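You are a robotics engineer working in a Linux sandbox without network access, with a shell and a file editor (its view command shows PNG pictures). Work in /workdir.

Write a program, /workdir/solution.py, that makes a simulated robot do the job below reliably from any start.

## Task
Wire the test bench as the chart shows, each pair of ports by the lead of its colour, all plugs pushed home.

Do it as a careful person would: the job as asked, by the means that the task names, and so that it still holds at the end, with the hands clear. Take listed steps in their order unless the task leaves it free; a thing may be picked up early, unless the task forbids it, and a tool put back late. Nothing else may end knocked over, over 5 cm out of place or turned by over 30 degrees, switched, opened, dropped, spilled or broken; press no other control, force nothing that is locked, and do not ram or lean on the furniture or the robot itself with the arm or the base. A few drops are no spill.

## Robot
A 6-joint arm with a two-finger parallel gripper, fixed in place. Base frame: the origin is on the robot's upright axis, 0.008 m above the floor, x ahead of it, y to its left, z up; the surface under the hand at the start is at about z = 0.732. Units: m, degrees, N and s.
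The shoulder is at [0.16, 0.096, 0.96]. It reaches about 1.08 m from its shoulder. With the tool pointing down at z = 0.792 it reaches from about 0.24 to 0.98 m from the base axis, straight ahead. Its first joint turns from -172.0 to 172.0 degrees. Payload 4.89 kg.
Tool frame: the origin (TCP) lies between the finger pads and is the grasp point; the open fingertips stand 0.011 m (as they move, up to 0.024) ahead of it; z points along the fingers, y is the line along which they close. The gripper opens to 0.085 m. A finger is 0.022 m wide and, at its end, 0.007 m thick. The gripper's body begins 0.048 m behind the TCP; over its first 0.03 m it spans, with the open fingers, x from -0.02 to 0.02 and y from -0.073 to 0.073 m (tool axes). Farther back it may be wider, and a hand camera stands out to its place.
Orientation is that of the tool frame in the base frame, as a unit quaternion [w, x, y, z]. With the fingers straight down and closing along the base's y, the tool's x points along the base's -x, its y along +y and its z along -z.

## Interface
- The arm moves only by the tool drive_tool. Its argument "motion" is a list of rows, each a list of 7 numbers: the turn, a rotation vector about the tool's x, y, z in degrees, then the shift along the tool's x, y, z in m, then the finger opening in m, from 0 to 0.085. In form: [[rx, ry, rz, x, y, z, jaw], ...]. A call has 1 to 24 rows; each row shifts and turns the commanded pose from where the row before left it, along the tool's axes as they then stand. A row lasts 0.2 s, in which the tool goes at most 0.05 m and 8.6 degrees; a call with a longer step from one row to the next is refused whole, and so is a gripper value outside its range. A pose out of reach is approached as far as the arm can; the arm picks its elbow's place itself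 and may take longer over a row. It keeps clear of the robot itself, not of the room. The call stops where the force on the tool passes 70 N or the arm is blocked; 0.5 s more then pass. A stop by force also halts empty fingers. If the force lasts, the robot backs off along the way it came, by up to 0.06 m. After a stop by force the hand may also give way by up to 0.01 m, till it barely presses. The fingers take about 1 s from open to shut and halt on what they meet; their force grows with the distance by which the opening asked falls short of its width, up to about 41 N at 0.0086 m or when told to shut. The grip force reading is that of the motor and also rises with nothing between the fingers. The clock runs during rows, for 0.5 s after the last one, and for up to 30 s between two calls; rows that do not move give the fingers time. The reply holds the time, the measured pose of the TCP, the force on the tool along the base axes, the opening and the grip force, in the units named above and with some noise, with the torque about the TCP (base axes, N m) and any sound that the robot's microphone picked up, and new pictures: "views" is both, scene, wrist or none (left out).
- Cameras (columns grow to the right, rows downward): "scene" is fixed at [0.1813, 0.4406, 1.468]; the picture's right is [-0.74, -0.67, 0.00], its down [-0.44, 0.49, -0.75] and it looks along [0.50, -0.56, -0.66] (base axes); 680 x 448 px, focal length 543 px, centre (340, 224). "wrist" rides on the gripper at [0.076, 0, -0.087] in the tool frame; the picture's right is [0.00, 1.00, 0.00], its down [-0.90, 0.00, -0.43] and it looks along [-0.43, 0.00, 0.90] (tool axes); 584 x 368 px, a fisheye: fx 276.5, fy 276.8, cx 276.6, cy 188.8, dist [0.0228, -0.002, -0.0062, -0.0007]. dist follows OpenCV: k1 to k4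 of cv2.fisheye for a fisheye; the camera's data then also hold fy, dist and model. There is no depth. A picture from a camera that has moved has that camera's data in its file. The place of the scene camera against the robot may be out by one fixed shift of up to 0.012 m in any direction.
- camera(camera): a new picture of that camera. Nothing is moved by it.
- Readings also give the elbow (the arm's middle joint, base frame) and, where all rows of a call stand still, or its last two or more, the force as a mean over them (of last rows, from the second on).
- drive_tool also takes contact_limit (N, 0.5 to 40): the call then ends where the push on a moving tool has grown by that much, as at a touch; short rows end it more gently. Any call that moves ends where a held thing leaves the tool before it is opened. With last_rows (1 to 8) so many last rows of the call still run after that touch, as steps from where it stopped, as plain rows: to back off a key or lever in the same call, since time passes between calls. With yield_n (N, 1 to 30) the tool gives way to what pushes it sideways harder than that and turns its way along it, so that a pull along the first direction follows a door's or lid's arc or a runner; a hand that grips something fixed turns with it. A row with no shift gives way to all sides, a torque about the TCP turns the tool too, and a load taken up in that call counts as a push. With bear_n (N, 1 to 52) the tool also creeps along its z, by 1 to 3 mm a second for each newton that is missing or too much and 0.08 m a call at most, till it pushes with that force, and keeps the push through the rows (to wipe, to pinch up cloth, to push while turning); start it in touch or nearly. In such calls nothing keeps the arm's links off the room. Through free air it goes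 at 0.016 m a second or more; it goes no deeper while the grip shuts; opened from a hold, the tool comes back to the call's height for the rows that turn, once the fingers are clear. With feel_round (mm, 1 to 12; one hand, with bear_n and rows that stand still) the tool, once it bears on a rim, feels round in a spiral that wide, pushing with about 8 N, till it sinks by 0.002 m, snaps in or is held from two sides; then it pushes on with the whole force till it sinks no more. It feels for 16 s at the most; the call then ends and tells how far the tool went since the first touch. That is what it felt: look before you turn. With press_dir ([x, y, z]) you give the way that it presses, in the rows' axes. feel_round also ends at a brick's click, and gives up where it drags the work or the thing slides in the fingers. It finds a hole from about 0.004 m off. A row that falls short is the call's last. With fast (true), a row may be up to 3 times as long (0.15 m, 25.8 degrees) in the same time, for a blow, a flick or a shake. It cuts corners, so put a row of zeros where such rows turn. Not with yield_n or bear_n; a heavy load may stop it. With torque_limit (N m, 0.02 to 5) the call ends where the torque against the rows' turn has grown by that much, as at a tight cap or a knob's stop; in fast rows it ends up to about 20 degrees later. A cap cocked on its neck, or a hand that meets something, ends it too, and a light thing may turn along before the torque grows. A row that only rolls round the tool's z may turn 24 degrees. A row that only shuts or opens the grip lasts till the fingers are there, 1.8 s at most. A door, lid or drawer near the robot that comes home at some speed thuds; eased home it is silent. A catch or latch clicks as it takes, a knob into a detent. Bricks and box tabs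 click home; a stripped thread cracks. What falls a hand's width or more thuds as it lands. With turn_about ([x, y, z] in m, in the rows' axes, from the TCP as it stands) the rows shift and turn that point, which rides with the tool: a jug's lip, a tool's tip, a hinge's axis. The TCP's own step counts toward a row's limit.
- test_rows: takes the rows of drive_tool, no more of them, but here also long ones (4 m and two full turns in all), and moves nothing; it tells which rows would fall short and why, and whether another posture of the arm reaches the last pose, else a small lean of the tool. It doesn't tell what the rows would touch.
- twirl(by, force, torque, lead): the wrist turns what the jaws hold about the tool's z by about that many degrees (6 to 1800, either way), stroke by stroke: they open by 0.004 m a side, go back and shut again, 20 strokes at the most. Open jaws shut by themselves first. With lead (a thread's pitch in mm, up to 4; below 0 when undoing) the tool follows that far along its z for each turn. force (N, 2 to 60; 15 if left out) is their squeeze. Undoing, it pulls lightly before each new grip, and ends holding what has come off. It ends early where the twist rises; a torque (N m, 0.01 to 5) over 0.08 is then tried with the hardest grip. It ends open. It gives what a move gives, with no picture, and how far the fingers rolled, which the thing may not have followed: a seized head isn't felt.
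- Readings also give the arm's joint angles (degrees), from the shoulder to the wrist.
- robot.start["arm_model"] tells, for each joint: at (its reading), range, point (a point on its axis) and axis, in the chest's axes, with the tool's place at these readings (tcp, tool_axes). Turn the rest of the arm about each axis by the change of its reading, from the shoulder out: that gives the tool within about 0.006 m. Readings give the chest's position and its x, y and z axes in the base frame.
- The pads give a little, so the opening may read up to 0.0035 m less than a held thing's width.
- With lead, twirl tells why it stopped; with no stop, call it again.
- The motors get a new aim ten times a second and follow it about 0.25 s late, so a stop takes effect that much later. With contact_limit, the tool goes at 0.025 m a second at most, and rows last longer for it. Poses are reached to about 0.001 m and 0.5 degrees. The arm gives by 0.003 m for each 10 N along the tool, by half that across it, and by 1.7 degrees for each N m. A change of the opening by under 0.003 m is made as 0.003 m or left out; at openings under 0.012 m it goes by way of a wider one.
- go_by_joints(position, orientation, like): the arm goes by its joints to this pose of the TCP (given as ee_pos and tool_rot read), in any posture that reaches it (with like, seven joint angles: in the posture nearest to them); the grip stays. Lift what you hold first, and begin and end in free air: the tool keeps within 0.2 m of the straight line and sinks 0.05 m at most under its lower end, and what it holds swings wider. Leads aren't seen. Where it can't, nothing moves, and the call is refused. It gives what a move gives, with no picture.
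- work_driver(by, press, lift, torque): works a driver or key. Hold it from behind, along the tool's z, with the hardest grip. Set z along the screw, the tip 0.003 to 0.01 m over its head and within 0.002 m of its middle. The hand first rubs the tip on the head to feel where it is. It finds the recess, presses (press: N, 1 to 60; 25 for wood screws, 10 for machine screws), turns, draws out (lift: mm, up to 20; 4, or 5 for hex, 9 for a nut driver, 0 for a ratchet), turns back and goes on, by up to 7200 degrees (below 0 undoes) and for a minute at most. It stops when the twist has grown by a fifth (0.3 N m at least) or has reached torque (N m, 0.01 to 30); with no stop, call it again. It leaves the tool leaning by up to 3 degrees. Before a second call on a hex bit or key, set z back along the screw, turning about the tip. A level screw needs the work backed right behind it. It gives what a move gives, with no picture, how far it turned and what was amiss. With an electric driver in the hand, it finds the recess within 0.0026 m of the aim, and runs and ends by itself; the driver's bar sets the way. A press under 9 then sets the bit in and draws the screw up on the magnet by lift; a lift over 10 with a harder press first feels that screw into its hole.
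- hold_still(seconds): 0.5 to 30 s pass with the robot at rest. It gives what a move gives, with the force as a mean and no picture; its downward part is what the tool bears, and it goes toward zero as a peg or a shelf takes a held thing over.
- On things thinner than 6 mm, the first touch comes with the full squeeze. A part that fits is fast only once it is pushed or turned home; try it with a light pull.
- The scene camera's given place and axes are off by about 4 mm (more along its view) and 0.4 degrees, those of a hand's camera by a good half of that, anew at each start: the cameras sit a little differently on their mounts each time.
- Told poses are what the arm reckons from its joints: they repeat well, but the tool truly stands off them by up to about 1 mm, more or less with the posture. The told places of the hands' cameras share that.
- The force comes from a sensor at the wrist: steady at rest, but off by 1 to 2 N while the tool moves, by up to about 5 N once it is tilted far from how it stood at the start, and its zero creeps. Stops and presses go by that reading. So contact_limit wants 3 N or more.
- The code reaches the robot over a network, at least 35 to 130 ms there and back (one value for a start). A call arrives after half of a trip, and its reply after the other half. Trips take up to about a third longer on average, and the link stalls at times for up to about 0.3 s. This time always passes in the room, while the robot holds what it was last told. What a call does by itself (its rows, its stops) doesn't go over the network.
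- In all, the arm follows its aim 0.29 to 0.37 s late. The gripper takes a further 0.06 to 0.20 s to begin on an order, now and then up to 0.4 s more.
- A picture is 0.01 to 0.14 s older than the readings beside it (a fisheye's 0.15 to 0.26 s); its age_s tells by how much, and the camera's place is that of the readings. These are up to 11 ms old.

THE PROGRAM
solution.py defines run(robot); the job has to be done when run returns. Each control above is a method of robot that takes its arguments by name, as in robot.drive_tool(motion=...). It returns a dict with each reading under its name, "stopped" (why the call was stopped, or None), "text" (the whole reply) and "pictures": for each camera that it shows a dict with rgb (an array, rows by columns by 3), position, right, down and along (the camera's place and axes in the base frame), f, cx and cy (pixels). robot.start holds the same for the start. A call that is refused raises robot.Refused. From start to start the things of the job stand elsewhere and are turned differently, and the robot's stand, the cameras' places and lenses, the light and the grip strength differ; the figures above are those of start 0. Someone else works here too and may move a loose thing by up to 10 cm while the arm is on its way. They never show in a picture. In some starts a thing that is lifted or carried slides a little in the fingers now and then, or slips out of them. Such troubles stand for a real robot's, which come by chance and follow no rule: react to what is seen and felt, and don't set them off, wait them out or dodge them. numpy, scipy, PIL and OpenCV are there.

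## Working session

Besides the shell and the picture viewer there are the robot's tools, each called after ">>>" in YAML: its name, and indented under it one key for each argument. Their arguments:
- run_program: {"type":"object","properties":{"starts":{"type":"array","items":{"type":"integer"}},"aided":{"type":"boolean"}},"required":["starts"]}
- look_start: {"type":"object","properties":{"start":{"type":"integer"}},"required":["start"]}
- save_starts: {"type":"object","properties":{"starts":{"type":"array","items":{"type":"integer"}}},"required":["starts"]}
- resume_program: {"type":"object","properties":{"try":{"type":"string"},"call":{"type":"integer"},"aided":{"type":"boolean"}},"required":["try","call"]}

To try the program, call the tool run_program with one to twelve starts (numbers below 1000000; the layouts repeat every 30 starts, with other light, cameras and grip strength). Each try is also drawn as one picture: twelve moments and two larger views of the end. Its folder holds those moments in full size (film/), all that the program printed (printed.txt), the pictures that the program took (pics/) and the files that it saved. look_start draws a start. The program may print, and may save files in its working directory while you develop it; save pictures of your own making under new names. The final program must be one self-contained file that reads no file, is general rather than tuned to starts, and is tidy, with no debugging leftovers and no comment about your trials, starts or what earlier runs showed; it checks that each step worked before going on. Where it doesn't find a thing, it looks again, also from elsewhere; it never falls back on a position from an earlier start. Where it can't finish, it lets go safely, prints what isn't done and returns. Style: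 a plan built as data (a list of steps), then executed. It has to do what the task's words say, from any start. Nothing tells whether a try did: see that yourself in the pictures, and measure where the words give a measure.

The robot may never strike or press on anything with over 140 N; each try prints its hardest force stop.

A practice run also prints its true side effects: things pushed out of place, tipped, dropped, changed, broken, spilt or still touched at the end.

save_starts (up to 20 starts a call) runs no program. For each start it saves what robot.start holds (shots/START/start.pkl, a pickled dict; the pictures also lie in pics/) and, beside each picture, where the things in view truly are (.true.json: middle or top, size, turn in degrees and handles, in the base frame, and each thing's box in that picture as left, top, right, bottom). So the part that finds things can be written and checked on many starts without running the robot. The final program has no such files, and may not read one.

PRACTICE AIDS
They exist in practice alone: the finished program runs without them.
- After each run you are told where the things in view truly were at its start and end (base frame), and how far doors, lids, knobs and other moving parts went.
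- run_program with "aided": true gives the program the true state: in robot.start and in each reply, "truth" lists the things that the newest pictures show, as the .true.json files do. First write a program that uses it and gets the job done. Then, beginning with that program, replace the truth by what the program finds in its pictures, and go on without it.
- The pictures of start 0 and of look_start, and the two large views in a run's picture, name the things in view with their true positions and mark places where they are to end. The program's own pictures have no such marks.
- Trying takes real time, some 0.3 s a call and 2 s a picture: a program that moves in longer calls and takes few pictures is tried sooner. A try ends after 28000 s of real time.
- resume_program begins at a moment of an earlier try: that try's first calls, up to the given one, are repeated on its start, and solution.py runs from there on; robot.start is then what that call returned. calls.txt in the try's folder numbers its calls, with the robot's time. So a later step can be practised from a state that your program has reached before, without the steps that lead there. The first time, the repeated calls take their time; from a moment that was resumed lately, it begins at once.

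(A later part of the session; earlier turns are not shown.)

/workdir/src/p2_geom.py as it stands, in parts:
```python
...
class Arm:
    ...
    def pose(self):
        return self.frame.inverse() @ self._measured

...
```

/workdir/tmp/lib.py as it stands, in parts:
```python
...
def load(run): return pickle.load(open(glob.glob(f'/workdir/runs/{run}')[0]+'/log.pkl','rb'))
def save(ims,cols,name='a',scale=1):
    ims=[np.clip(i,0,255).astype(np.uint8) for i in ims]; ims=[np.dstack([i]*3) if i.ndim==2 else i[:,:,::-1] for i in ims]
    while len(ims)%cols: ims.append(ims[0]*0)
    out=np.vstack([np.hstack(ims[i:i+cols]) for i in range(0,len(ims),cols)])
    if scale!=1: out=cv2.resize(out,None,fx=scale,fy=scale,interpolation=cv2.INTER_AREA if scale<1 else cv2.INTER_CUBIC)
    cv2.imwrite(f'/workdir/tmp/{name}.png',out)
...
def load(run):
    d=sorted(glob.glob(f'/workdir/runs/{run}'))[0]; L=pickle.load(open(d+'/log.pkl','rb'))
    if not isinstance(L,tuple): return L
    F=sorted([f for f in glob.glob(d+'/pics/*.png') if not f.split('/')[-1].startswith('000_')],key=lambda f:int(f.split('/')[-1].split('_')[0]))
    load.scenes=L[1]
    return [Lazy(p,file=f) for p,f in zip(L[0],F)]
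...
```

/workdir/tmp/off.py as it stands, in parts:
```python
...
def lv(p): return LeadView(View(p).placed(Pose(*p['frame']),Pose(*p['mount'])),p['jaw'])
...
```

```bash
cd /workdir; cat src/p5_grips.py; cat src/p4_leads.py
```

```text
# ---------------------------------------------------------------- planning grips and ways

FINGERTIP, FINGER_HALF, FINGER_END = 0.0242, 0.011, 0.007
CORD, CORD_LENGTH = 0.004, 0.42
FOLDED = 0.215  # from the middle of a lead that is folded in two to the shoulders of its plugs
CARRY_HEIGHT = 0.056
ROOMY = 2.0  # the highest cost of a grip that is still worth trying
Grip = namedtuple("Grip", "tool jaw width cost")


def device_points():
    """Points on the devices, which the hand has to keep clear of."""
    parts = [ring(-KNOB_LENGTH, KNOB_RADIUS) + [0.0, y, KNOB_HEIGHT] for y in KNOBS_Y]
    for front in FRONTS.values():
        ys = np.arange(front.right, front.left + 0.003, 0.005)
        parts += [grid(0.0, ys, np.arange(front.top, front.bottom, -0.007)), grid(np.arange(0.02, 0.15, 0.02), ys, front.top)]
    return np.vstack([part.reshape(-1, 3) for part in parts])


DEVICES = device_points()


def into_hand(tool, jaw, points):
    """How deep points lie in the hand, the gap between its fingers included; negative outside."""
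    x, y, z = tool.inner(points).T
    above_tips = FINGERTIP - z
    side = jaw / 2 + np.interp(above_tips, [0.0, 0.010, 0.040, 0.043, 0.085], [FINGER_END, 0.0125, 0.015, 0.030, 0.060])
    front = np.interp(above_tips, [0.037, 0.050, 0.100, 0.102], [FINGER_HALF, 0.020, 0.020, 0.045])
    back = np.interp(above_tips, [0.037, 0.050, 0.088, 0.090], [FINGER_HALF, 0.020, 0.020, 0.110])
    return np.min([above_tips, side - abs(y), front + x, back - x], 0)


def clear_of_devices(tool, jaw=0.03, margin=0.003):
    return into_hand(tool, jaw, DEVICES[abs(DEVICES[:, 1] - tool.p[1]) < 0.16]).max() < -margin


def way_to(arm, start, goal):
    """Poses that lead from start to goal, turning the way that the wrist can, and around the devices."""
    def between(part):
        return Pose(start.p + part * (goal.p - start.p), turned(part * swivel) @ start.R @ Rotation.from_rotvec(part * lean).as_matrix())

    unwinding = arm.posture(start)[1] - arm.posture(goal)[1]
    swivel = unwinding + wrapped(heading_of(goal.R[:, 1]) - heading_of(start.R[:, 1]) - unwinding)
    lean = Rotation.from_matrix((turned(swivel) @ start.R).T @ goal.R).as_rotvec()
    line = [between(part) for part in np.linspace(0.05, 0.95, 15)]
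    back = next(back for back in np.arange(0.0, 0.5, 0.015) if all(clear_of_devices(pose.shifted(-back * AHEAD), margin=0.008) for pose in line))
    return [between(part).shifted(-back * AHEAD) for part in ((0.0, 0.5, 1.0) if back else (0.5,))] + [goal]


def tip_height(tool):
    return tool.outer(grid([-FINGER_HALF, FINGER_HALF], 0.0, FINGERTIP))[:, 2].min()


def tool_on(pose, tilt, behind, depth):
    """The tool with its fingers beside a thing that lies along the pose's x.

    The fingertips begin that far behind the pose's origin and reach that deep under it."""
    attitude = pose.R @ hand_down(0.0, tilt)
    lowest = pose.outer([-behind - 2 * FINGER_HALF * np.cos(np.radians(tilt)), 0.0, -depth])
    tool = Pose(lowest - attitude @ [FINGER_HALF, 0.0, FINGERTIP], attitude)
    return tool.shifted(max(0.0007 - tip_height(tool), 0.0) * UP)


def crowding(tool, jaw, cells, solids):
    """How much is in the fingers' way; about 1 for a grazing touch. Cords give way to the fingers' backs."""
    under_tips = ramp(abs(tool.inner(cells)[:, 1]) - jaw / 2 - FINGER_END, 0.002, -0.001)
    soft = ramp(into_hand(tool, jaw, cells), -0.001, 0.003) * (0.15 + 0.85 * under_tips)
    return float(soft.sum() + 2 * ramp(into_hand(tool, jaw, solids), -0.001, 0.002).sum()) / 8


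def other_plugs(plug, scene):
    """Points that fill the bodies and pins of all other plugs."""
    solids = [np.zeros((0, 3))]
    for other in scene.plugs + scene.seated:
        if other.colour != plug.colour or np.linalg.norm(middle_of(other) - middle_of(plug)) > 0.008:
            box = other.pose.outer(grid(span(0.04, CELL), span(0.008, CELL), span(0.008, CELL)).reshape(-1, 3))
            solids.append(box[outside_plug(other, box) < 0])
    return np.vstack(solids)


def cells_around(plug, scene):
    """The taken cells near a plug, without those of the plug and of the start of its cord."""
    near = np.linalg.norm(scene.cells[:, :2] - plug.pose.p[:2], axis=1) < 0.08
    cells, own = scene.cells[near], scene.colours[near] == plug.colour
    x, y, z = plug.pose.inner(cells).T
    flattened = plug.pose.outer(np.column_stack([x, y, 0.3 * z]))
    its_cord = (x < 0) & (np.hypot(y, 0.5 * z) < 0.002 - 0.1 * x)
    return cells[~(own & (its_cord | (outside_plug(plug, flattened) < 0.004))) & (outside_plug(plug, cells) > 0.001)]


def covering(plug, cells):
    """How many cells lie over a plug, so that they would be lifted with it."""
    x, y, z = plug.pose.inner(cells).T
    return np.sum((z > 0.003) & (outside_plug(plug, plug.pose.outer(np.column_stack([x, y, 0 * z]))) < 0.001))


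def rested(plug, scene):
    """The plug with its shoulder on the table, unless it is clearly propped up."""
    shape, resting = SHAPES[plug.kind], cross_section(plug.kind, plug.on_edge)[1] / 2
    place, pitch = plug.pose.p - SEEN_HIGHER.get(plug.colour, 0.0) * UP, pitch_of(plug.pose)
    alone = np.sum(outside_plug(plug, cells_around(plug, scene)) < 0.004) < 3
    if pitch < 1.5 and (alone or pitch > -2.0):
        pitch = 0.0
    slope = np.sin(np.radians(pitch))
    lowest = max(resting, resting - shape.length * slope, 0.002 + shape.pin * slope)
    if place[2] < lowest + (0.003 if alone else 0.0012):
        place[2] = lowest
    return plug._replace(pose=Pose(place, turned(heading_of(plug.pose.R[:, 0]), pitch)))


def home_pose(tool, plug, port):
    """Where the tool is when the plug that it took at that pose is home in the port."""
    along = unit(np.cross(tool.R[:, 1], plug.pose.R[:, 2]))
    centred = tool.outer(tool.inner(plug.pose.p) * [1.0, 0.0, 1.0])
    held = Pose(centred, np.column_stack([along, tool.R[:, 1], np.cross(along, tool.R[:, 1])]))
    return Pose(port_place(port)) @ held.inverse() @ tool


def usable(arm, tool, jaw):
    return all(arm.reaches(pose) and clear_of_devices(pose, jaw) for pose in (tool, tool @ Pose(-0.06 * UP)))


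def best_grip(arm, grips, limit, suits=lambda grip: True):
    """The cheapest usable grip under the limit, or None; places where a grip has failed cost extra."""
    def cost(grip):
        tips = grip.tool.outer(FINGERTIP * UP)
        return grip.cost + sum(0.6 * ROOMY for miss in arm.misses if np.linalg.norm(miss - tips) < 0.006)

    return next((grip for grip in sorted(grips, key=cost)
                 if cost(grip) < limit and usable(arm, grip.tool, grip.jaw) and suits(grip)), None)


def plugging_grip(arm, scene, plug, port):
    """The best grip with which the plug can be put into the port, or None."""
    if plug.on_edge:
        return None
    shape, cells, solids = SHAPES[plug.kind], cells_around(plug, scene), other_plugs(plug, scene)
    covered, grips = covering(plug, np.vstack([cells, solids])) / 12, []
    tilts = (26,) if port.startswith("SUPPLY") else (10, 18, 26)
    for tilt, behind, depth, gap in product(tilts, (0.0035, 0.007, 0.011), (shape.height / 2 + 0.001, 0.0028), (0.011, 0.006)):
        tool, jaw = tool_on(plug.pose, tilt, behind, depth), shape.width + gap
        overhang = max(behind + 0.0003 * tilt + 0.012 - shape.length, 0.0)
        awkward = 0.01 * (tilt - 10) + 20 * behind + 150 * overhang + 0.4 * (depth < 0.003) + 0.15 * (gap < 0.01)
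        grips.append(Grip(tool, jaw, shape.width, awkward + covered + crowding(tool, jaw, cells, solids)))
    return best_grip(arm, grips, 3 * ROOMY if in_port(plug) else ROOMY, lambda grip: arm.reaches(home_pose(grip.tool, plug, port)))


def burden(scene, colour):
    """About how many other leads lie on a lead, going by the colour that shows where they cross."""
    def line(of):
        cords = [np.array([pose.p[:2] for pose in trace_cord(plug, scene.cells[scene.colours == of], 0.56 * CORD_LENGTH)])
                 for plug in scene.plugs if plug.colour == of]
        return np.vstack([np.zeros((0, 2))] + [np.linspace(cord[:-1], cord[1:], 8).reshape(-1, 2) for cord in cords])

    own, total = line(colour), 0.0
    for other in set(COLOURS) - {colour}:
        crossings = np.insert(own[cKDTree(line(other)).query(own)[0] < 0.001], 2, 1.5 * CORD, axis=1)
        if len(crossings):
            near = sorted(scene.views, key=lambda v: np.linalg.norm(v.view.pose.p - crossings.mean(0)))[:6]
            theirs, its = (sum(v.view.sample(crossings[None], v.maps[shown] * v.valid).mean() for v in near)
                           for shown in (other, colour))
            total += ramp(theirs - its, -0.5, 0.5)
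    return total


def middle_grip(arm, scene, colour):
    """The best grip near the middle of a loose lead, or None.

    With it come the cord's pose there, with x toward the plug that belongs on the left, and how far
    from the middle that is.  A USB-A plug is the right way up when it is the left one."""
    plugs, places = [plug for plug in scene.plugs if plug.colour == colour], {}
    for plug in plugs:
        cord, solids = trace_cord(plug, scene.cells[scene.colours == colour], 0.85 * CORD_LENGTH), other_plugs(plug, scene)
        bend = sum(wrapped(np.diff([heading_of(pose.R[:, 0]) for pose in cord])))
        left = bend > 0 if SHAPES[plug.kind].round else plug.kind == "USB-A"
        for index, pose in enumerate(cord[5:], 6):
            x, y, z = pose.inner(scene.cells).T
            foreign = ((scene.colours != colour) | (np.hypot(y, 0.3 * z) > 0.0055 + 25 * x * x)) & (np.hypot(x, y) < 0.07)
            offset = abs(index * PACE - CORD_LENGTH / 2)
            for gap, turn in product((0.02, 0.013, 0.008), (0, 180)):
                tool = tool_on(pose @ Pose(R=turned(turn)), 0, -FINGER_HALF, 0.007)
                cost = 40 * offset + 0.004 / gap + abs(arm.posture(tool)[1]) / 1000 + crowding(tool, CORD + gap, scene.cells[foreign], solids)
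                places[Grip(tool, CORD + gap, CORD, cost)] = pose @ Pose(R=turned(0 if left else 180)), offset
    grip = best_grip(arm, places, np.inf)
    return grip and (grip, *places[grip])


# ---------------------------------------------------------------- seeing the leads

COLOURS = [colour for colour, _, _ in CHART]
# Hue, its spread, and the saturation at the lead's outline.
HUES = {"red": (0, 20, 0.34), "yellow": (49, 16, 0.41), "green": (132, 30, 0.21), "blue": (220, 20, 0.35)}
SEEN_HIGHER = {"black": -0.0012, "white": 0.001}  # by their shadow and their shading
CELL, PACE = 0.002, 0.008  # the grain of space, and of a traced cord
Plug = namedtuple("Plug", "colour kind pose on_edge score")


class LeadView:
    """A wrist view of the table that tells for each pixel how much it looks like each lead."""

    def __init__(self, view, jaw=0.0):
        self.view = view
        rays = view.rays()
        table_x = view.pose.p[0] + rays[..., 0] * view.pose.p[2] / np.maximum(-rays[..., 2], 0.05)
        self.valid = clear_of_hand(view.pixels(), jaw) & (table_x < -0.001) & (rays[..., 2] < -0.35)
        rgb = blurred(view.rgb, 0.6)
        samples = rgb[self.valid][::7]
        table = np.median(samples[samples.sum(1) >= np.median(samples.sum(1))], 0)
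        hue, saturation, value = cv2.split(cv2.cvtColor(rgb / table, cv2.COLOR_RGB2HSV))
        grey = self.valid & (saturation < 0.2)

        def shade(image):
            """How the bare table darkens toward the devices."""
            strips = np.where(grey & (abs(rays[..., 1]) < 0.6), np.minimum(-table_x / 0.003, 12).astype(int) + 1, 0)[:, ::3]
            present = np.unique(strips)[1:]
            return np.interp(-table_x / 0.003, present - 0.5, ndimage.median(image[:, ::3], strips, present))

        value = value / np.clip(shade(value), 0.4, 1.0)
        self.maps = {colour: ramp(saturation / edge, 0.4, 1.6) * (abs(wrapped(hue - middle)) < spread) * (value > 0.2)
                     for colour, (middle, spread, edge) in HUES.items()}
        self.maps["black"] = ramp(value, 0.64, 0.38) * ramp(saturation, 0.40, 0.26)
        plain = ndimage.binary_erosion(grey & (value > 0.55), np.ones((3, 3)))
        light = 0.37 * np.log((rgb + 8) / (290 - rgb)).mean(-1)
        self.maps["white"] = self._whiteness(rgb, light - shade(light), plain)
        self.maps = {colour: likeness.astype(np.float16) for colour, likeness in self.maps.items()}
        self.taken = np.max(list(self.maps.values()), 0)

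    def lookup(self, points):
        """The indices of those points that the view shows well, and their pixels."""
        near = np.flatnonzero(abs(points[:, 1] - self.view.pose.p[1]) < 0.24)
        height, width = self.valid.shape
        column, row = np.clip(np.rint(self.view.project(points[near])), 0, [width - 1, height - 1]).astype(int).T
        valid = self.valid[row, column]
        return near[valid], (row[valid], column[valid])

    @staticmethod
    def _whiteness(rgb, light, plain):
        """The white lead is a little brighter and warmer than the table, and has sharp edges."""
        def local(image, sigma):
            return blurred(image * plain, sigma) / (blurred(plain, sigma) + 1e-4)

        warmth = np.log((rgb[..., :2].mean(-1) + 8) / (rgb[..., 2] + 8))
        warmer = np.clip(local(warmth, 1.0) - local(warmth, 14), -0.02, 0.03) * (rgb.max(-1) < 240)
        ridge = light - local(light, 4)
        white = plain * ramp(0.5 * ridge + 0.6 * (light - local(light, 18)) + 1.2 * warmer, 0.025, 0.11)
        edges = blurred(ridge * plain, 0.8) > 0.06
        return white * ndimage.binary_dilation(ndimage.binary_dilation(edges & (white > 0.9), iterations=20, mask=white > 0.5))


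def carve(lead_views, cells):
    """Those of the cells of space that the views agree are taken, with their likeness to each lead."""
    seen, empty = np.zeros((2, len(cells)), np.int8)
    for lead_view in lead_views:
        index, pixels = lead_view.lookup(cells)
        seen[index] += 1
        empty[index] += lead_view.taken[pixels] < 0.4
        cells, seen, empty = (a[empty < 2] for a in (cells, seen, empty))
    keep = (seen >= 2) & (empty <= (seen >= 5))
    cells, seen = cells[keep], seen[keep]
    likeness = np.zeros((len(cells), len(COLOURS)))
    for lead_view in lead_views:
        index, pixels = lead_view.lookup(cells)
        likeness[index] += np.column_stack([lead_view.maps[colour][pixels] for colour in COLOURS])
    likeness /= seen[:, None]
    keep = (likeness.max(1) > 0.42) & (likeness.max(1) > 0.6 * likeness.sum(1))
    return cells[keep], likeness[keep]


def carve_table(lead_views):
    """The cells over the table that the leads take, with the colour of each and its likeness to that."""
    xs, zs = np.arange(-CELL, TABLE_FRONT, -CELL), np.arange(CELL, 0.052, CELL)
    strips = np.array_split(np.arange(MAT_EDGE - 0.03, TABLE_LEFT + 0.03, CELL), 45)
    cells, likeness = map(np.vstack, zip(*(carve(lead_views, grid(xs, ys, zs).reshape(-1, 3)) for ys in strips)))
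    colours = np.array(COLOURS)[likeness.argmax(1)]
    # Beyond the bare table, only these colours stand out from the surroundings.
    keep = np.isin(colours, ["red", "yellow", "blue"]) | (cells[:, 1] > MAT_EDGE) & (cells[:, 1] < TABLE_LEFT - 0.015)
    return cells[keep], colours[keep], likeness[keep].max(1, initial=0)


def follow(cells, start, length):
    """Poses along the cord that runs back from the start pose, each with its x toward the start."""
    points = list(start.outer([[0.0, 0.0, 0.0], [-PACE, 0.0, 0.0]]))
    while len(points) < length / PACE:
        way, offsets = unit(points[-1] - points[-2]), cells - points[-1]
        ahead = offsets @ way
        aside = np.linalg.norm((offsets - np.outer(ahead, way)) * [1.0, 1.0, 0.6], axis=1)
        groups = (offsets[(abs(ahead - reach) < 0.004) & (aside < 0.004 + 0.3 * reach)]
                  for reach in (0.009, 0.016, 0.024, 0.032))
        found = next((group for group in groups if len(group) > 1), None)
        if found is None:
            break
        points.append(points[-1] + PACE * unit(found.mean(0)))
    return [Pose(point, turned(heading_of(before - after))) for before, point, after in zip(points, points[1:], points[2:])]


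def trace_cord(plug, cells, length):
    return follow(cells, plug.pose @ Pose(-SHAPES[plug.kind].length * AHEAD), length)


def ring(x, radius):
    angles = np.linspace(0, 2 * np.pi, 16, endpoint=False)
    return np.column_stack([np.full(16, x), radius * np.cos(angles), radius * np.sin(angles)])


def cross_section(kind, on_edge):
    """Width and height of a plug as it lies."""
    shape = SHAPES[kind]
    return (shape.height, shape.width) if on_edge else (shape.width, shape.height)


def plug_parts(kind, on_edge=False):
    """The corners of a plug's convex parts: body, strain relief, pin, and where the cord may run."""
    shape, (width, height) = SHAPES[kind], cross_section(kind, on_edge)
    if shape.round:
        body = np.vstack([ring(0, width / 2), ring(-shape.length, width / 2)])
    else:
        body = grid([0, -shape.length], [-width / 2, width / 2], [0.0007 - height / 2, height / 2 - 0.0007]).reshape(-1, 3)
    relief = np.vstack([ring(-shape.length, 0.0032), ring(-shape.length - 0.01, 0.0024)])
    pin = np.vstack([ring(x, shape.pin_width / 2 + 0.001) for x in (0, shape.pin + 0.001)])
    cord = np.vstack([ring(-shape.length - 0.009, 0.004), ring(-shape.length - 0.02, 0.008)])
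    return body, relief, pin, cord


def outline_distances(view, pose, parts, pixels):
    """For each convex part, how many pixels each of the pixels lies outside its outline."""
    origin, *ends = view.project(pose.outer(np.vstack([np.zeros(3), 0.001 * np.eye(3)]) - 0.012 * AHEAD))
    edges = np.array([np.arctan2(*(end - origin)[::-1]) for end in ends])
    angles = np.r_[edges[0] + np.arange(12) * np.pi / 6, edges[1:] + np.pi / 2, edges[1:] - np.pi / 2]
    normals = np.column_stack([np.cos(angles), np.sin(angles)])
    along = normals @ pixels.T
    return [(along - (normals @ view.project(pose.outer(part)).T).max(1)[:, None]).max(0) for part in parts]


def outside_plug(plug, points):
    """How far points lie outside the plug, its pin and its strain relief."""
    shape, (width, height) = SHAPES[plug.kind], cross_section(plug.kind, plug.on_edge)
    x, y, z = plug.pose.inner(points).T
    half = np.where(x > 0.002, shape.pin_width / 2, np.where(x > -shape.length - 0.003, width / 2, 0.0035))
    return np.max([x - shape.pin, -x - shape.length - 0.01, abs(y) - half, abs(z) - height / 2], 0)


class Outline:
    """Compares a plug's outline with what the nearest views show within a margin of it."""

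    def __init__(self, lead_views, plug, margin=0.003):
        parts, self.windows, self.thinning = plug_parts(plug.kind, plug.on_edge), [], 0.0
        self.solid = parts[:2]
        if plug.colour == "white" and not in_port(plug):  # its rim and shaded lower part don't stand out from the table
            parts[0][:, 2], self.thinning = np.maximum(parts[0][:, 2], 0.001), 0.7
        for lead_view in sorted(lead_views, key=lambda v: np.linalg.norm(v.view.pose.p - plug.pose.p)):
            view = lead_view.view
            corners = view.project(plug.pose.outer(np.vstack(self.solid)))
            reach = margin * view.focal[0] / np.linalg.norm(view.pose.p - plug.pose.p)
            low = np.maximum(corners.min(0) - reach, 0).astype(int)
            high = np.maximum(corners.max(0) + reach + 2, 0).astype(int)
            pixels = np.argwhere(lead_view.valid[low[1]:high[1], low[0]:high[0]].T) + low
            body, relief, pin, cord = outline_distances(view, plug.pose, parts, pixels)
            area = cv2.contourArea(cv2.convexHull(corners[:len(parts[0])].astype(np.float32)))
            shown, needed = (relief < 0, 15) if in_port(plug) else (body < 0, 0.6 * area + 20)
            if shown.sum() < needed:
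                continue
            keep = (np.minimum(body, relief) < reach) & (cord > 0)
            if plug.colour not in HUES:  # the metal may look black or white
                keep &= (pin > 0) | (body < -1)
            at = tuple(pixels[keep].T[::-1])
            own = lead_view.maps[plug.colour][at]
            self.windows.append((view, pixels[keep], own, ramp(lead_view.taken[at] - own, 0.6, 0.2)))
            if len(self.windows) == 4:
                break

    def _compare(self, pose):
        """For each pixel: how much the plug would fill it, its colour does, and no other lead does."""
        distances = [np.minimum(*outline_distances(view, pose, self.solid, pixels)) for view, pixels, _, _ in self.windows]
        own, bare = (np.concatenate([window[i] for window in self.windows]) for i in (2, 3))
        return ramp(np.concatenate(distances) + self.thinning, 1.1, -1.1), own, bare

    def misfit(self, pose):
        model, own, bare = self._compare(pose)
        return (model - own) * bare

    def score(self, pose):
        """Up to 1 for a perfect fit."""
        if not self.windows:
            return 0.0
        model, own, bare = self._compare(pose)
        misfit = ramp(abs(model - own), 0.15, 0.85) * bare + 0.3 * model * (1 - bare)
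        return float(1 - misfit.sum() / (model.sum() + 1))


def in_port(plug):
    return plug.pose.p[0] > -SHAPES[plug.kind].pin - 0.001 and abs(plug.pose.p[2] - PORT_HEIGHT) < 0.004


def middle_of(plug):
    return plug.pose.outer(-SHAPES[plug.kind].length / 2 * AHEAD)


def pitch_of(pose):
    return -float(np.degrees(np.arcsin(pose.R[2, 0])))


def fit_plug(lead_views, guess):
    """The plug near the guess whose outline fits the views best."""
    half, resting = SHAPES[guess.kind].length / 2 * AHEAD, cross_section(guess.kind, guess.on_edge)[1] / 2

    def pose_of(x):
        return Pose(x[:3] / 1000, turned(x[3], x[4])) @ Pose(half)

    def residuals(x):
        return np.r_[outline.misfit(pose_of(x)), 0.8 * (x[2] - 1000 * resting) / np.hypot(1, (x[2] - 1000 * resting) / 3), 0.35 * x[4]]

    x = np.r_[1000 * guess.pose.outer(-half), heading_of(guess.pose.R[:, 0]), pitch_of(guess.pose)]
    for margin, rounds in ((0.004, 5), (0.003, 3)):
        outline = Outline(lead_views, guess._replace(pose=pose_of(x)), margin)
        if not outline.windows:
            return guess._replace(score=0.0)
        for _ in range(rounds):
            now = residuals(x)
            slopes = np.array([(residuals(x + nudge) - now) / 0.05 for nudge in 0.05 * np.eye(5)])
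            x -= np.clip(np.linalg.solve(slopes @ slopes.T + 0.05 * np.eye(5), slopes @ now), -4, 4)
    return guess._replace(pose=pose_of(x), score=outline.score(pose_of(x)))


def plug_in_port(lead_views, colour, port):
    """The plug that fits the views best of those that stick in the port, wholly or in part."""
    def sticking(gap, skew):
        plug = Plug(colour, kind, Pose(port_place(port) - gap * AHEAD, turned(skew)), False, 0.0)
        return plug._replace(score=Outline(lead_views, plug).score(plug.pose) - 0.004 * abs(skew))

    kind = PORTS[port].kind
    plugs = [sticking(gap, 0) for gap in np.arange(0.0, SHAPES[kind].pin, 0.0015)]
    plugs += [sticking(0.0015, skew) for skew in (-15, -10, -5, 5, 10, 15)]
    return max(plugs, key=lambda plug: plug.score)


def plug_guesses(cells, likeness, count):
    """Middle and heading of the places where the cells of one lead look most like a plug."""
    if len(cells) < 20:
        return []
    corner = cells[:, :2].min(0) - 0.03
    index = np.rint((cells[:, :2] - corner) / CELL).astype(int)
    plan = np.zeros(index.max(0) + 16, np.float32)
    np.maximum.at(plan, tuple(index.T), ramp(likeness, 0.3, 0.7))
    headings, scores = np.arange(0, 360, 10), []
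    for heading in headings:
        x, y, _ = np.moveaxis(grid(span(0.03, CELL), span(0.03, CELL), 0.0) @ turned(heading), -1, 0)
        body, cord = (abs(x) < 0.011) & (abs(y) < 0.005), (abs(x + 0.02) < 0.006) & (abs(y) < 0.0015)
        bare = (abs(x + 0.02) < 0.004) & (abs(abs(y) - 0.007) < 0.002) | (abs(x) < 0.011) & (abs(abs(y) - 0.012) < 0.002)
        beyond = (abs(x - 0.023) < 0.006) & (abs(y) < 0.003)
        kernel = body / body.sum() + 0.4 * cord / cord.sum() - 0.7 * bare / bare.sum() - 0.3 * beyond / beyond.sum()
        scores.append(cv2.filter2D(plan, -1, kernel))
    best, turn = np.max(scores, 0), np.argmax(scores, 0)
    guesses = []
    while len(guesses) < count and best.max() > 0.72:
        i, j = np.unravel_index(best.argmax(), best.shape)
        middle = corner + CELL * np.array([i, j])
        heights = cells[np.linalg.norm(cells[:, :2] - middle, axis=1) < 0.014, 2]
        guesses.append((np.array([*middle, np.percentile(heights, 30)]), headings[turn[i, j]]))
        cv2.ellipse(best, (int(j), int(i)), (4, 10), -float(headings[turn[i, j]]), 0, 360, 0, -1)
    return guesses


def find_plugs(lead_views, cells, likeness, colour, kinds):
    """At most one plug for each of the kinds, among the cells of one lead."""
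    fits = []
    for middle, heading in plug_guesses(cells, likeness, len(kinds) + 2):
        for turn, on_edge in ((0, False), (180, False), (0, True)):
            tries = [fit_plug(lead_views, Plug(colour, kind, Pose(middle, turned(heading + turn)) @ Pose(SHAPES[kind].length / 2 * AHEAD), on_edge, 0.0))
                     for kind in set(kinds) if not (on_edge and SHAPES[kind].round)]
            tries = [plug._replace(score=plug.score - 0.15 * (len(trace_cord(plug, cells, 0.08)) < 6)) for plug in tries]
            fits += tries
            if any(plug.score > 0.88 for plug in tries):
                break
    plugs, wanted, used = [], list(kinds), []
    for plug in sorted(fits, key=lambda plug: -plug.score):
        apart = all(outside_plug(other, middle_of(plug)) > 0.002 for other in used)
        if apart and plug.score > (0.62 if colour == "white" else 0.72):
            used.append(plug)
            if plug.kind in wanted:
                wanted.remove(plug.kind)
                plugs.append(plug)
    return plugs
```

```bash
cd /workdir; cat src/p1_data.py src/p2_geom.py src/dev.py; cat tmp/sc.py tmp/off.py tmp/lib.py
```

```text
"""Wires the test bench as its chart shows.

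Lengths are in metres, angles in degrees.  Once the bench is found, all work is done in the
bench frame: the origin lies on the table under the supply's minus port, x points into the
fronts of the devices, y to the left along them, z up.
"""
import copy
from collections import Counter, namedtuple
from itertools import product

import cv2
import numpy as np
from scipy import ndimage
from scipy.optimize import least_squares
from scipy.spatial import cKDTree
from scipy.spatial.transform import Rotation

# The chart: lead, port, port.
CHART = [
    ("yellow", "SUPPLY 12 V", "TESTER 12 V"),
    ("black", "SUPPLY -", "BOOT BOX -"),
    ("red", "SUPPLY +", "BOOT BOX +"),
    ("white", "HUB 3", "PHONE A"),
    ("blue", "HUB 1", "PHONE B"),
    ("green", "HUB 4", "PHONE C"),
]
WIRING = {port: colour for colour, *ports in CHART for port in ports}

# A plug's origin is its shoulder, where the pin leaves the body; its x runs along the pin.
Shape = namedtuple("Shape", "width height length pin pin_width round")
SHAPES = {
    "banana": Shape(0.011, 0.011, 0.027, 0.016, 0.004, True),
    "barrel": Shape(0.011, 0.011, 0.026, 0.010, 0.0055, True),
    "USB-A": Shape(0.017, 0.009, 0.024, 0.010, 0.012, False),
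    "USB-C": Shape(0.013, 0.008, 0.022, 0.008, 0.0085, False),
}

PORT_HEIGHT = 0.034
DARK, RED, METAL = (42, 42, 40), (150, 50, 45), (120, 120, 118)
Port = namedtuple("Port", "y kind collar")
PORTS = {
    "TESTER 12 V": Port(0.115, "barrel", None),
    "SUPPLY 12 V": Port(0.036, "barrel", None),
    "SUPPLY -": Port(0.0, "banana", DARK),
    "SUPPLY +": Port(-0.036, "banana", RED),
    "BOOT BOX +": Port(-0.097, "banana", RED),
    "BOOT BOX -": Port(-0.133, "banana", DARK),
    "HUB 1": Port(-0.197, "USB-A", None),
    "HUB 2": Port(-0.229, "USB-A", None),
    "HUB 3": Port(-0.261, "USB-A", None),
    "HUB 4": Port(-0.293, "USB-A", None),
    "PHONE A": Port(-0.374, "USB-C", None),
    "PHONE B": Port(-0.448, "USB-C", None),
    "PHONE C": Port(-0.522, "USB-C", None),
}

# The fronts of the devices.
Front = namedtuple("Front", "right left bottom top colour")
FRONTS = {
    "tester": Front(0.075, 0.155, 0.002, 0.058, (70, 72, 75)),
    "supply": Front(-0.055, 0.055, 0.002, 0.145, (172, 172, 160)),
    "boot box": Front(-0.155, -0.075, 0.002, 0.058, (182, 104, 50)),
    "hub": Front(-0.315, -0.175, 0.002, 0.056, (48, 49, 47)),
    "phone stand": Front(-0.557, -0.335, 0.0, 0.027, (105, 106, 104)),
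    "phone A": Front(-0.407, -0.341, 0.027, 0.043, (86, 56, 108)),
    "phone B": Front(-0.478, -0.417, 0.027, 0.043, (162, 98, 112)),
    "phone C": Front(-0.552, -0.490, 0.027, 0.043, (48, 116, 120)),
}
KNOBS_Y, KNOB_HEIGHT, KNOB_RADIUS, KNOB_LENGTH = (-0.026, 0.026), 0.080, 0.009, 0.012
# The free part of the table.
TABLE_FRONT, TABLE_LEFT, MAT_EDGE = -0.52, 0.24, -0.61

AHEAD, LEFT, UP = np.eye(3)


class GiveUp(Exception):
    """The job can't go on."""


# ---------------------------------------------------------------- geometry and cameras

class Pose:
    """A position and a rotation matrix; poses chain with @."""

    def __init__(self, p=(0.0, 0.0, 0.0), R=np.eye(3)):
        self.p, self.R = np.array(p, float), np.array(R, float)

    def __matmul__(self, other):
        return Pose(self.p + self.R @ other.p, self.R @ other.R)

    def inverse(self):
        return Pose(-self.R.T @ self.p, self.R.T)

    def shifted(self, by):
        return Pose(self.p + by, self.R)

    def outer(self, points):
        """Points given in this frame, as the frame around it has them."""
        return np.asarray(points) @ self.R.T + self.p

    def inner(self, points):
        return (np.asarray(points) - self.p) @ self.R


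def turned(heading=0.0, pitch=0.0, roll=0.0):
    return Rotation.from_euler("ZYX", [heading, pitch, roll], degrees=True).as_matrix()


def hand_down(heading=0.0, tilt=0.0):
    """Fingers down and tilted toward the heading, with the camera behind them."""
    return turned(heading, 180.0 - tilt)


def heading_of(vector):
    return float(np.degrees(np.arctan2(vector[1], vector[0])))


def wrapped(angle):
    return (angle + 180.0) % 360.0 - 180.0


def unit(vector):
    return vector / np.maximum(np.linalg.norm(vector, axis=-1, keepdims=True), 1e-12)


def grid(xs, ys, zs):
    """All combinations as points; an axis given by a single number is left out of the shape."""
    return np.squeeze(np.stack(np.meshgrid(xs, ys, zs, indexing="ij"), -1))


def span(half, step):
    count = int(round(half / step))
    return np.arange(-count, count + 1) * step


def blurred(image, sigma):
    return cv2.GaussianBlur(image.astype(np.float32), (0, 0), sigma)


def ramp(value, zero, one):
    return np.clip((value - zero) / (one - zero), 0.0, 1.0)


class View:
    """A picture with its camera."""

    def __init__(self, picture):
        self.rgb = np.ascontiguousarray(picture["rgb"])
        axes = np.column_stack([picture["right"], picture["down"], picture["along"]])
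        self.told = self.pose = Pose(picture["position"], axes)
        self.focal = np.array([picture["f"], picture.get("fy", picture["f"])])
        self.centre = np.array([picture["cx"], picture["cy"]])
        self.lens = [*picture["dist"][::-1], 1.0] if picture.get("model") == "fisheye" else None

    def placed(self, frame, mount):
        """The same view in another frame, with the error of the camera's mount taken out."""
        view = copy.copy(self)
        view.pose = frame.inverse() @ self.told @ mount
        return view

    def project(self, points):
        q = self.pose.inner(points)
        if self.lens is None:
            scale = 1.0 / np.maximum(q[..., 2], 1e-3)
        else:
            off_axis = np.maximum(np.hypot(q[..., 0], q[..., 1]), 1e-9)
            angle = np.arctan2(off_axis, q[..., 2])
            scale = angle * np.polyval(self.lens, angle * angle) / off_axis
        return q[..., :2] * scale[..., None] * self.focal + self.centre

    def pixels(self):
        rows, columns = np.indices(self.rgb.shape[:2])
        return np.dstack([columns, rows])

    def rays(self):
        """The direction of each pixel of a fisheye picture."""
        offset = (self.pixels() - self.centre) / self.focal
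        angles = np.linspace(0.0, 1.4, 200)
        bent = angles * np.polyval(self.lens, angles ** 2)
        angle = np.interp(np.linalg.norm(offset, axis=-1, keepdims=True), bent, angles)
        return np.dstack([unit(offset) * np.sin(angle), np.cos(angle)]) @ self.pose.R.T

    def sample(self, points, image=None):
        """What the picture, or an image made from it, shows at a 2-D array of points."""
        pixels = self.project(points).astype(np.float32)
        return cv2.remap(np.float32(self.rgb if image is None else image), pixels, None, cv2.INTER_LINEAR)


def clear_of_hand(pixels, jaw=0.0):
    """Whether these pixels of a wrist picture show the room rather than the hand or the lens's rim."""
    column, row = pixels[..., 0] - 278, pixels[..., 1]
    hand_begins = np.interp(abs(column) - 1200 * jaw, [42, 50, 90, 240], [206, 258, 264, 350])
    return (row > 1) & (row < hand_begins) & (abs(column) < 275) & (np.hypot(column, row - 189) < 290)


# ---------------------------------------------------------------- the arm

class Arm:
    """Moves the tool between poses of the work frame and keeps the newest readings."""

    def __init__(self, robot):
        self.robot = robot
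        self.frame, self.mount = Pose(), Pose()
        self.sounds, self.misses = "", []
        self._read(robot.start)
        self._aim = self._measured
        self.jaw = min(self.opening, 0.085)

    def _read(self, reply):
        w, x, y, z = reply["tool_rot"]
        self._measured = Pose(reply["ee_pos"], Rotation.from_quat([x, y, z, w]).as_matrix())
        self.reply, self.opening = reply, reply["grip_width"]
        self.sounds += str(reply.get("heard") or "")

    @property
    def pose(self):
        return self.frame.inverse() @ self._measured

    @property
    def aim(self):
        return self.frame.inverse() @ self._aim

    @property
    def force(self):
        return self.frame.R.T @ self.reply.get("mean force", self.reply["force"])

    def move(self, *path, jaw=None, step=0.025, rest=0, **options):
        """Goes through the poses in straight lines; False if it was stopped on the way."""
        self.jaw = self.jaw if jaw is None else jaw
        rows, start = [], self.aim
        for goal in path or [start]:
            leg = start.inverse() @ goal
            turn = Rotation.from_matrix(leg.R).as_rotvec(degrees=True)
            count = int(max(np.linalg.norm(leg.p) / step, np.linalg.norm(turn) / 8.0)) + 1
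            for i in range(count):
                so_far = Rotation.from_rotvec(turn * i / count, degrees=True)
                rows.append([*(turn / count), *so_far.inv().apply(leg.p / count), self.jaw])
            start = goal
        rows = np.array(rows + [[0.0] * 6 + [self.jaw]] * rest).tolist()
        views = options.pop("views", None)
        while rows:
            batch, rows = rows[:24], rows[24:]
            if views and not rows:
                options["views"] = views
            self._read(self.robot.drive_tool(motion=batch, **options))
            for row in batch:
                self._aim = self._aim @ Pose(row[3:6], Rotation.from_rotvec(row[:3], degrees=True).as_matrix())
            if self.reply["stopped"] or self._fell_short():
                note('SHORT', self.pose.p * 1000, self.aim.p * 1000, self.reply['joint angles']) if not self.reply["stopped"] else 0  #D
                self._aim = self._measured
                return False
        if rest and np.linalg.norm(self.force) < 2.5:
            self._aim = self._measured
        return True

    def _fell_short(self):
        """Whether the tool is much farther from its aim than the load on it explains."""
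        miss, load = self._aim.inverse() @ self._measured, np.linalg.norm(self.force)
        angle = np.degrees(Rotation.from_matrix(miss.R).magnitude())
        return np.linalg.norm(miss.p) > 0.010 + 0.0004 * load or angle > 3.5 + 0.1 * load

    def settle(self, goal):
        """Goes to a nearby pose and makes up for what the arm falls short of it."""
        self.move(goal, step=0.004, rest=1)
        if np.linalg.norm(goal.p - self.pose.p) > 0.0002:
            self.move(self.aim.shifted(np.clip(goal.p - self.pose.p, -0.0015, 0.0015)), rest=1)

    def posture(self, pose):
        """How far the arm is stretched at a pose, and how far its last joint is turned."""
        tool = self.frame @ pose
        wrist = tool.outer([0.0, 0.0, -0.242]) - [0.06, 0.0, 0.96]
        swing = heading_of(wrist) - np.degrees(np.arcsin(min(0.134 / np.hypot(*wrist[:2]), 1.0)))
        sideways = turned(swing)[:, 1]
        forearm_end = wrist + 0.1 * unit(np.cross(sideways, tool.R[:, 2])) - 0.134 * sideways
        return np.linalg.norm(forearm_end), heading_of(sideways @ tool.R[:, 1::-1])

    def reaches(self, pose):
        """Whether the arm gets there without folding up, stretching out straight or winding up its wrist."""
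        stretch, twist = self.posture(pose)
        return 0.145 < stretch < 0.805 and abs(twist) < 167

    def nearest(self, pose):
        """The pose, shifted along x as far as it takes to reach it."""
        shifts = sorted(span(0.2, 0.005), key=abs)
        return next((near for near in (pose.shifted(shift * AHEAD) for shift in shifts) if self.reaches(near)), pose)

    def look(self, *path, **options):
        """The wrist camera's view from the end of the path."""
        if self.move(*path, rest=2, views="wrist", **options):
            picture = self.reply["pictures"]["wrist"]
        else:
            picture = self.robot.camera(camera="wrist")["pictures"]["wrist"]
        return View(picture).placed(self.frame, self.mount)


# ---- development only
import pickle, time, traceback
LOG = []; SCENES = []; NOTES = open('notes.txt', 'w'); SPY = []
class Spy:
    def __init__(s, robot):
        s._r = robot; s.start = robot.start; s.Refused = robot.Refused; s.n = 0; s.last = robot.start; SPY[:] = [s]
    def __getattr__(s, name):
        f = getattr(s._r, name)
        def call(**kw):
            r = f(**kw); s.n += name != 'camera'
            if 'ee_pos' in r: s.last = r
            if r.get('heard') and r['heard'] != 'snap': note('HEARD', r['heard'])
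            if r.get('stopped') and 'contact_limit' not in kw: note('STOPPED', r['stopped'])
            for c, pic in (r.get('pictures') or {}).items():
                d = dict(pic); d.update(tag=TAG[0], call=s.n, truth=r.get('truth'), ee_pos=s.last['ee_pos'], tool_rot=s.last['tool_rot'], jaw=s.last['grip_width'], t=s.last['t'])
                if ARM: d.update(frame=(ARM[0].frame.p, ARM[0].frame.R), mount=(ARM[0].mount.p, ARM[0].mount.R))
                d['sum'] = int(np.asarray(d.pop('rgb'), np.int64).sum())
                LOG.append(d)
            return r
        return call
def note(*a):
    def f(x):
        if isinstance(x, np.ndarray): return '[' + ' '.join('%.1f' % v for v in x.ravel()) + ']'
        return '%.2f' % x if isinstance(x, (float, np.floating)) else str(x)
    NOTES.write('c%d p%d ' % (SPY[0].n, len(LOG) - 1) + ' '.join(map(f, a)) + '\n'); NOTES.flush()
def snap(arm, tag):
    TAG[0] = tag; arm.robot.camera(camera='wrist')
KEPT = []
def keep_scene(scene, pending, seated):
    KEPT[:] = [scene]
    SCENES.append(dict(pic=len(LOG) - 1, n=len(scene.views), cells=scene.cells.astype(np.float16), colours=np.array([(COLOURS + ['']).index(c) for c in scene.colours], np.int8),
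                       plugs=[(p.colour, p.kind, p.pose.p, p.pose.R, p.on_edge, p.score) for p in scene.plugs + scene.seated], pending=[tuple(s) for s in pending], seated=[tuple(s) for s in seated]))
    pickle.dump((LOG, SCENES), open('log.pkl', 'wb'))
    note('scene', len(SCENES) - 1, 'views', len(scene.views), 't', int(SPY[0].last['t']))
def note_plug(tag, arm, p):
    s = SHAPES[p.kind]; c = p.pose.outer((s.pin - s.length) / 2 * AHEAD); fr = arm.frame; e = ''
    T = [t for d in LOG[-2:] for t in d['truth'] or [] if t['name'] == p.colour + ' plug']
    if T:
        t = min(T, key=lambda t: np.linalg.norm(fr.inner(t['centre']) - c))
        e = np.r_[(c - fr.inner(t['centre'])) @ p.pose.R * 1000, (heading_of((fr @ p.pose).R[:, 0]) - t['yaw']) % 180 - 90, t.get('tilt', 90) - 90]
    note(tag, p.colour, p.kind, 'EDGE' * p.on_edge, p.score, p.pose.p * 1000, 'hd', int(heading_of(p.pose.R[:, 0])), 'pitch', -np.degrees(np.arcsin(p.pose.R[2, 0])), 'err', e)
TAG = ['']; ARM = []
_init = Arm.__init__
def _init2(s, robot):
    _init(s, robot); ARM[:] = [s]
Arm.__init__ = _init2
_run = run
def run(robot):
    t0 = time.time()
    try:
        _run(Spy(robot))
    except Exception:
        note('CRASH', traceback.format_exc()); print(traceback.format_exc()[-400:])
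    finally:
        pickle.dump((LOG, SCENES), open('log.pkl', 'wb'))
        note('END real %.0f s' % (time.time() - t0), 'sim', SPY[0].last['t'])
from lib import *
# sc.py run:i,j,k ... [cols=N]  top views of the logged scenes
RGB=[(230,200,0),(0,0,0),(220,30,30),(255,255,255),(30,80,230),(20,160,50),(150,90,40)]
def top(S,label,sc=460):
    im=np.full((int(.5*sc),int(.86*sc),3),130,np.uint8); cells=S['cells'].astype(float)
    def px(P): P=np.atleast_2d(P); return np.rint(np.c_[(.23-P[:,1])*sc,(.006-P[:,0])*sc]).astype(int)
    o=np.argsort(cells[:,2])
    for q,c,z in zip(px(cells[o]),S['colours'][o],cells[o,2]): im[max(q[1]-1,0):q[1]+1,max(q[0]-1,0):q[0]+1]=RGB[c]
    for c,k,p,R,e,score in S['plugs']:
        s=SHAPES[k]; w=cross_section(k,e)[0]/2+.002
        cv2.polylines(im,[px(Pose(p,R).outer([[0,w,0],[s.pin,0,0],[0,-w,0],[-s.length,-w,0],[-s.length,w,0]]))],True,(0,255,255) if score>.8 else (255,0,255),1)
    cv2.putText(im,label,(3,len(im)-5),0,.45,(0,255,255)); im[-1]=im[:,-1]=0
    return im
if __name__=='__main__':
    ims=[];cols=3
    for a in sys.argv[1:]:
        if a.startswith('cols='): cols=int(a[5:]); continue
        r,idx=a.split(':'); load(r)
        ims+=[top(load.scenes[int(i)],f'{r} s{i} p{load.scenes[int(i)]["pic"]}') for i in idx.split(',')]
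    save(ims,cols)
from lib import *
def lv(p): return LeadView(View(p).placed(Pose(*p['frame']),Pose(*p['mount'])),p['jaw'])
def get(run,i):
    L=load(run); S=load.scenes[i]; P=L[S['pic']-S['n']+1:S['pic']+1]
    arm=Arm.__new__(Arm); arm.frame=Pose(*P[0]['frame']); arm.misses=[]; done={s[-1] for s in S['seated']}
    return arm,read_scene([lv(p) for p in P],done),done,L
import pickle,glob,sys,time
src=''.join(open(f).read() for f in sorted(glob.glob('/workdir/src/p?_*.py')))
open('/workdir/tmp/_all.py','w').write(src)
exec(compile(src,'/workdir/tmp/_all.py','exec'))
np.set_printoptions(suppress=True,linewidth=200)
def load(run): return pickle.load(open(glob.glob(f'/workdir/runs/{run}')[0]+'/log.pkl','rb'))
def save(ims,cols,name='a',scale=1):
    ims=[np.clip(i,0,255).astype(np.uint8) for i in ims]; ims=[np.dstack([i]*3) if i.ndim==2 else i[:,:,::-1] for i in ims]
    while len(ims)%cols: ims.append(ims[0]*0)
    out=np.vstack([np.hstack(ims[i:i+cols]) for i in range(0,len(ims),cols)])
    if scale!=1: out=cv2.resize(out,None,fx=scale,fy=scale,interpolation=cv2.INTER_AREA if scale<1 else cv2.INTER_CUBIC)
    cv2.imwrite(f'/workdir/tmp/{name}.png',out)
class Lazy(dict):
    def __missing__(s,k):
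        assert k=='rgb'; im=cv2.imread(s['file'])[:,:,::-1]; assert int(im.astype(np.int64).sum())==s['sum']; return im
def load(run):
    d=sorted(glob.glob(f'/workdir/runs/{run}'))[0]; L=pickle.load(open(d+'/log.pkl','rb'))
    if not isinstance(L,tuple): return L
    F=sorted([f for f in glob.glob(d+'/pics/*.png') if not f.split('/')[-1].startswith('000_')],key=lambda f:int(f.split('/')[-1].split('_')[0]))
    load.scenes=L[1]
    return [Lazy(p,file=f) for p,f in zip(L[0],F)]
def note(*a): print(*[np.round(x,2) if isinstance(x,(float,np.ndarray)) else x for x in a])
```

```bash
cd /workdir/tmp; python3 sc.py 013_start20:0,1,2,3,4,5 013_start22:6,7,8; grep -n -v "push\|hover\|down True" ../runs/013_start20/notes.txt | head -30 | cut -c1-200
```

```text
1:c12 p11 bench 0.96 55
2:c36 p35 scene 0 views 24 t 111
3:c36 p35 PARK blue 0.28 1 to -245 -520
5:c42 p36 width 3.20
6:c77 p60 scene 1 views 24 t 228
7:c77 p60 PARK green 0.34 1 to -245 -252
9:c83 p61 width 2.90
10:c118 p85 scene 2 views 24 t 349
11:c118 p85 PARK black 0.36 1 to -245 15
13:c125 p86 width 3.20
14:c160 p110 scene 3 views 24 t 470
15:c160 p110 PARK yellow 0.81 14 to -245 -118
17:c166 p111 width 3.20
18:c202 p135 scene 4 views 24 t 591
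19:c202 p135 PARK red 1.06 17 to -245 150
21:c208 p136 width 3.20
22:c244 p160 scene 5 views 24 t 712
23:c244 p160 PARK white 6.05 146 to -245 -386
25:c251 p161 width 2.90
26:c260 p161 SHORT [-601.6 -386.8 58.1] [-604.6 -386.0 26.6] [-94.8, -9.2, 0.0, 159.1, 149.9, 90.3, -141.5]
27:c261 p161 HEARD thud, thud
28:c289 p185 scene 6 views 24 t 844
29:c289 p185 FAIL clear_front 1
30:c313 p209 scene 7 views 24 t 908
31:c313 p209 FAIL clear_front 2
32:c337 p233 scene 8 views 24 t 970
33:c337 p233 FAIL clear_front 3
34:c361 p257 scene 9 views 24 t 1034
35:c361 p257 FAIL clear_front 4
36:c385 p281 scene 10 views 24 t 1097
```

View /workdir/tmp/a.png

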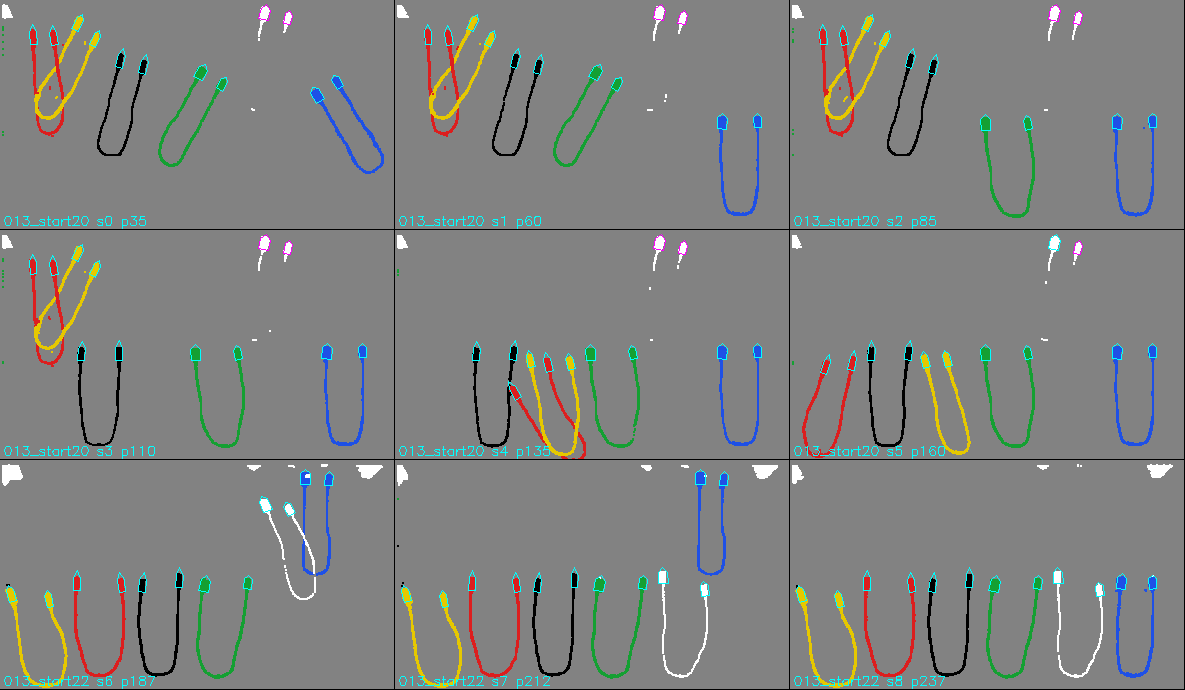

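```bash
cd /workdir/tmp; cat > w1.py <<'E'
from off import *
L=load('013_start20'); ims=[]
S=load.scenes[0]; P=L[S['pic']-S['n']+1:S['pic']+1]
V=sorted([lv(p) for p in P],key=lambda v:np.linalg.norm(v.view.pose.p[:2]-[-.22,-.34]))[:4]
for v in V:
    ims+=[v.view.rgb[:270],v.maps['white'][:270].astype(float)*255]
save(ims,2)
E
python3 w1.py
```

```text
(no output)
```

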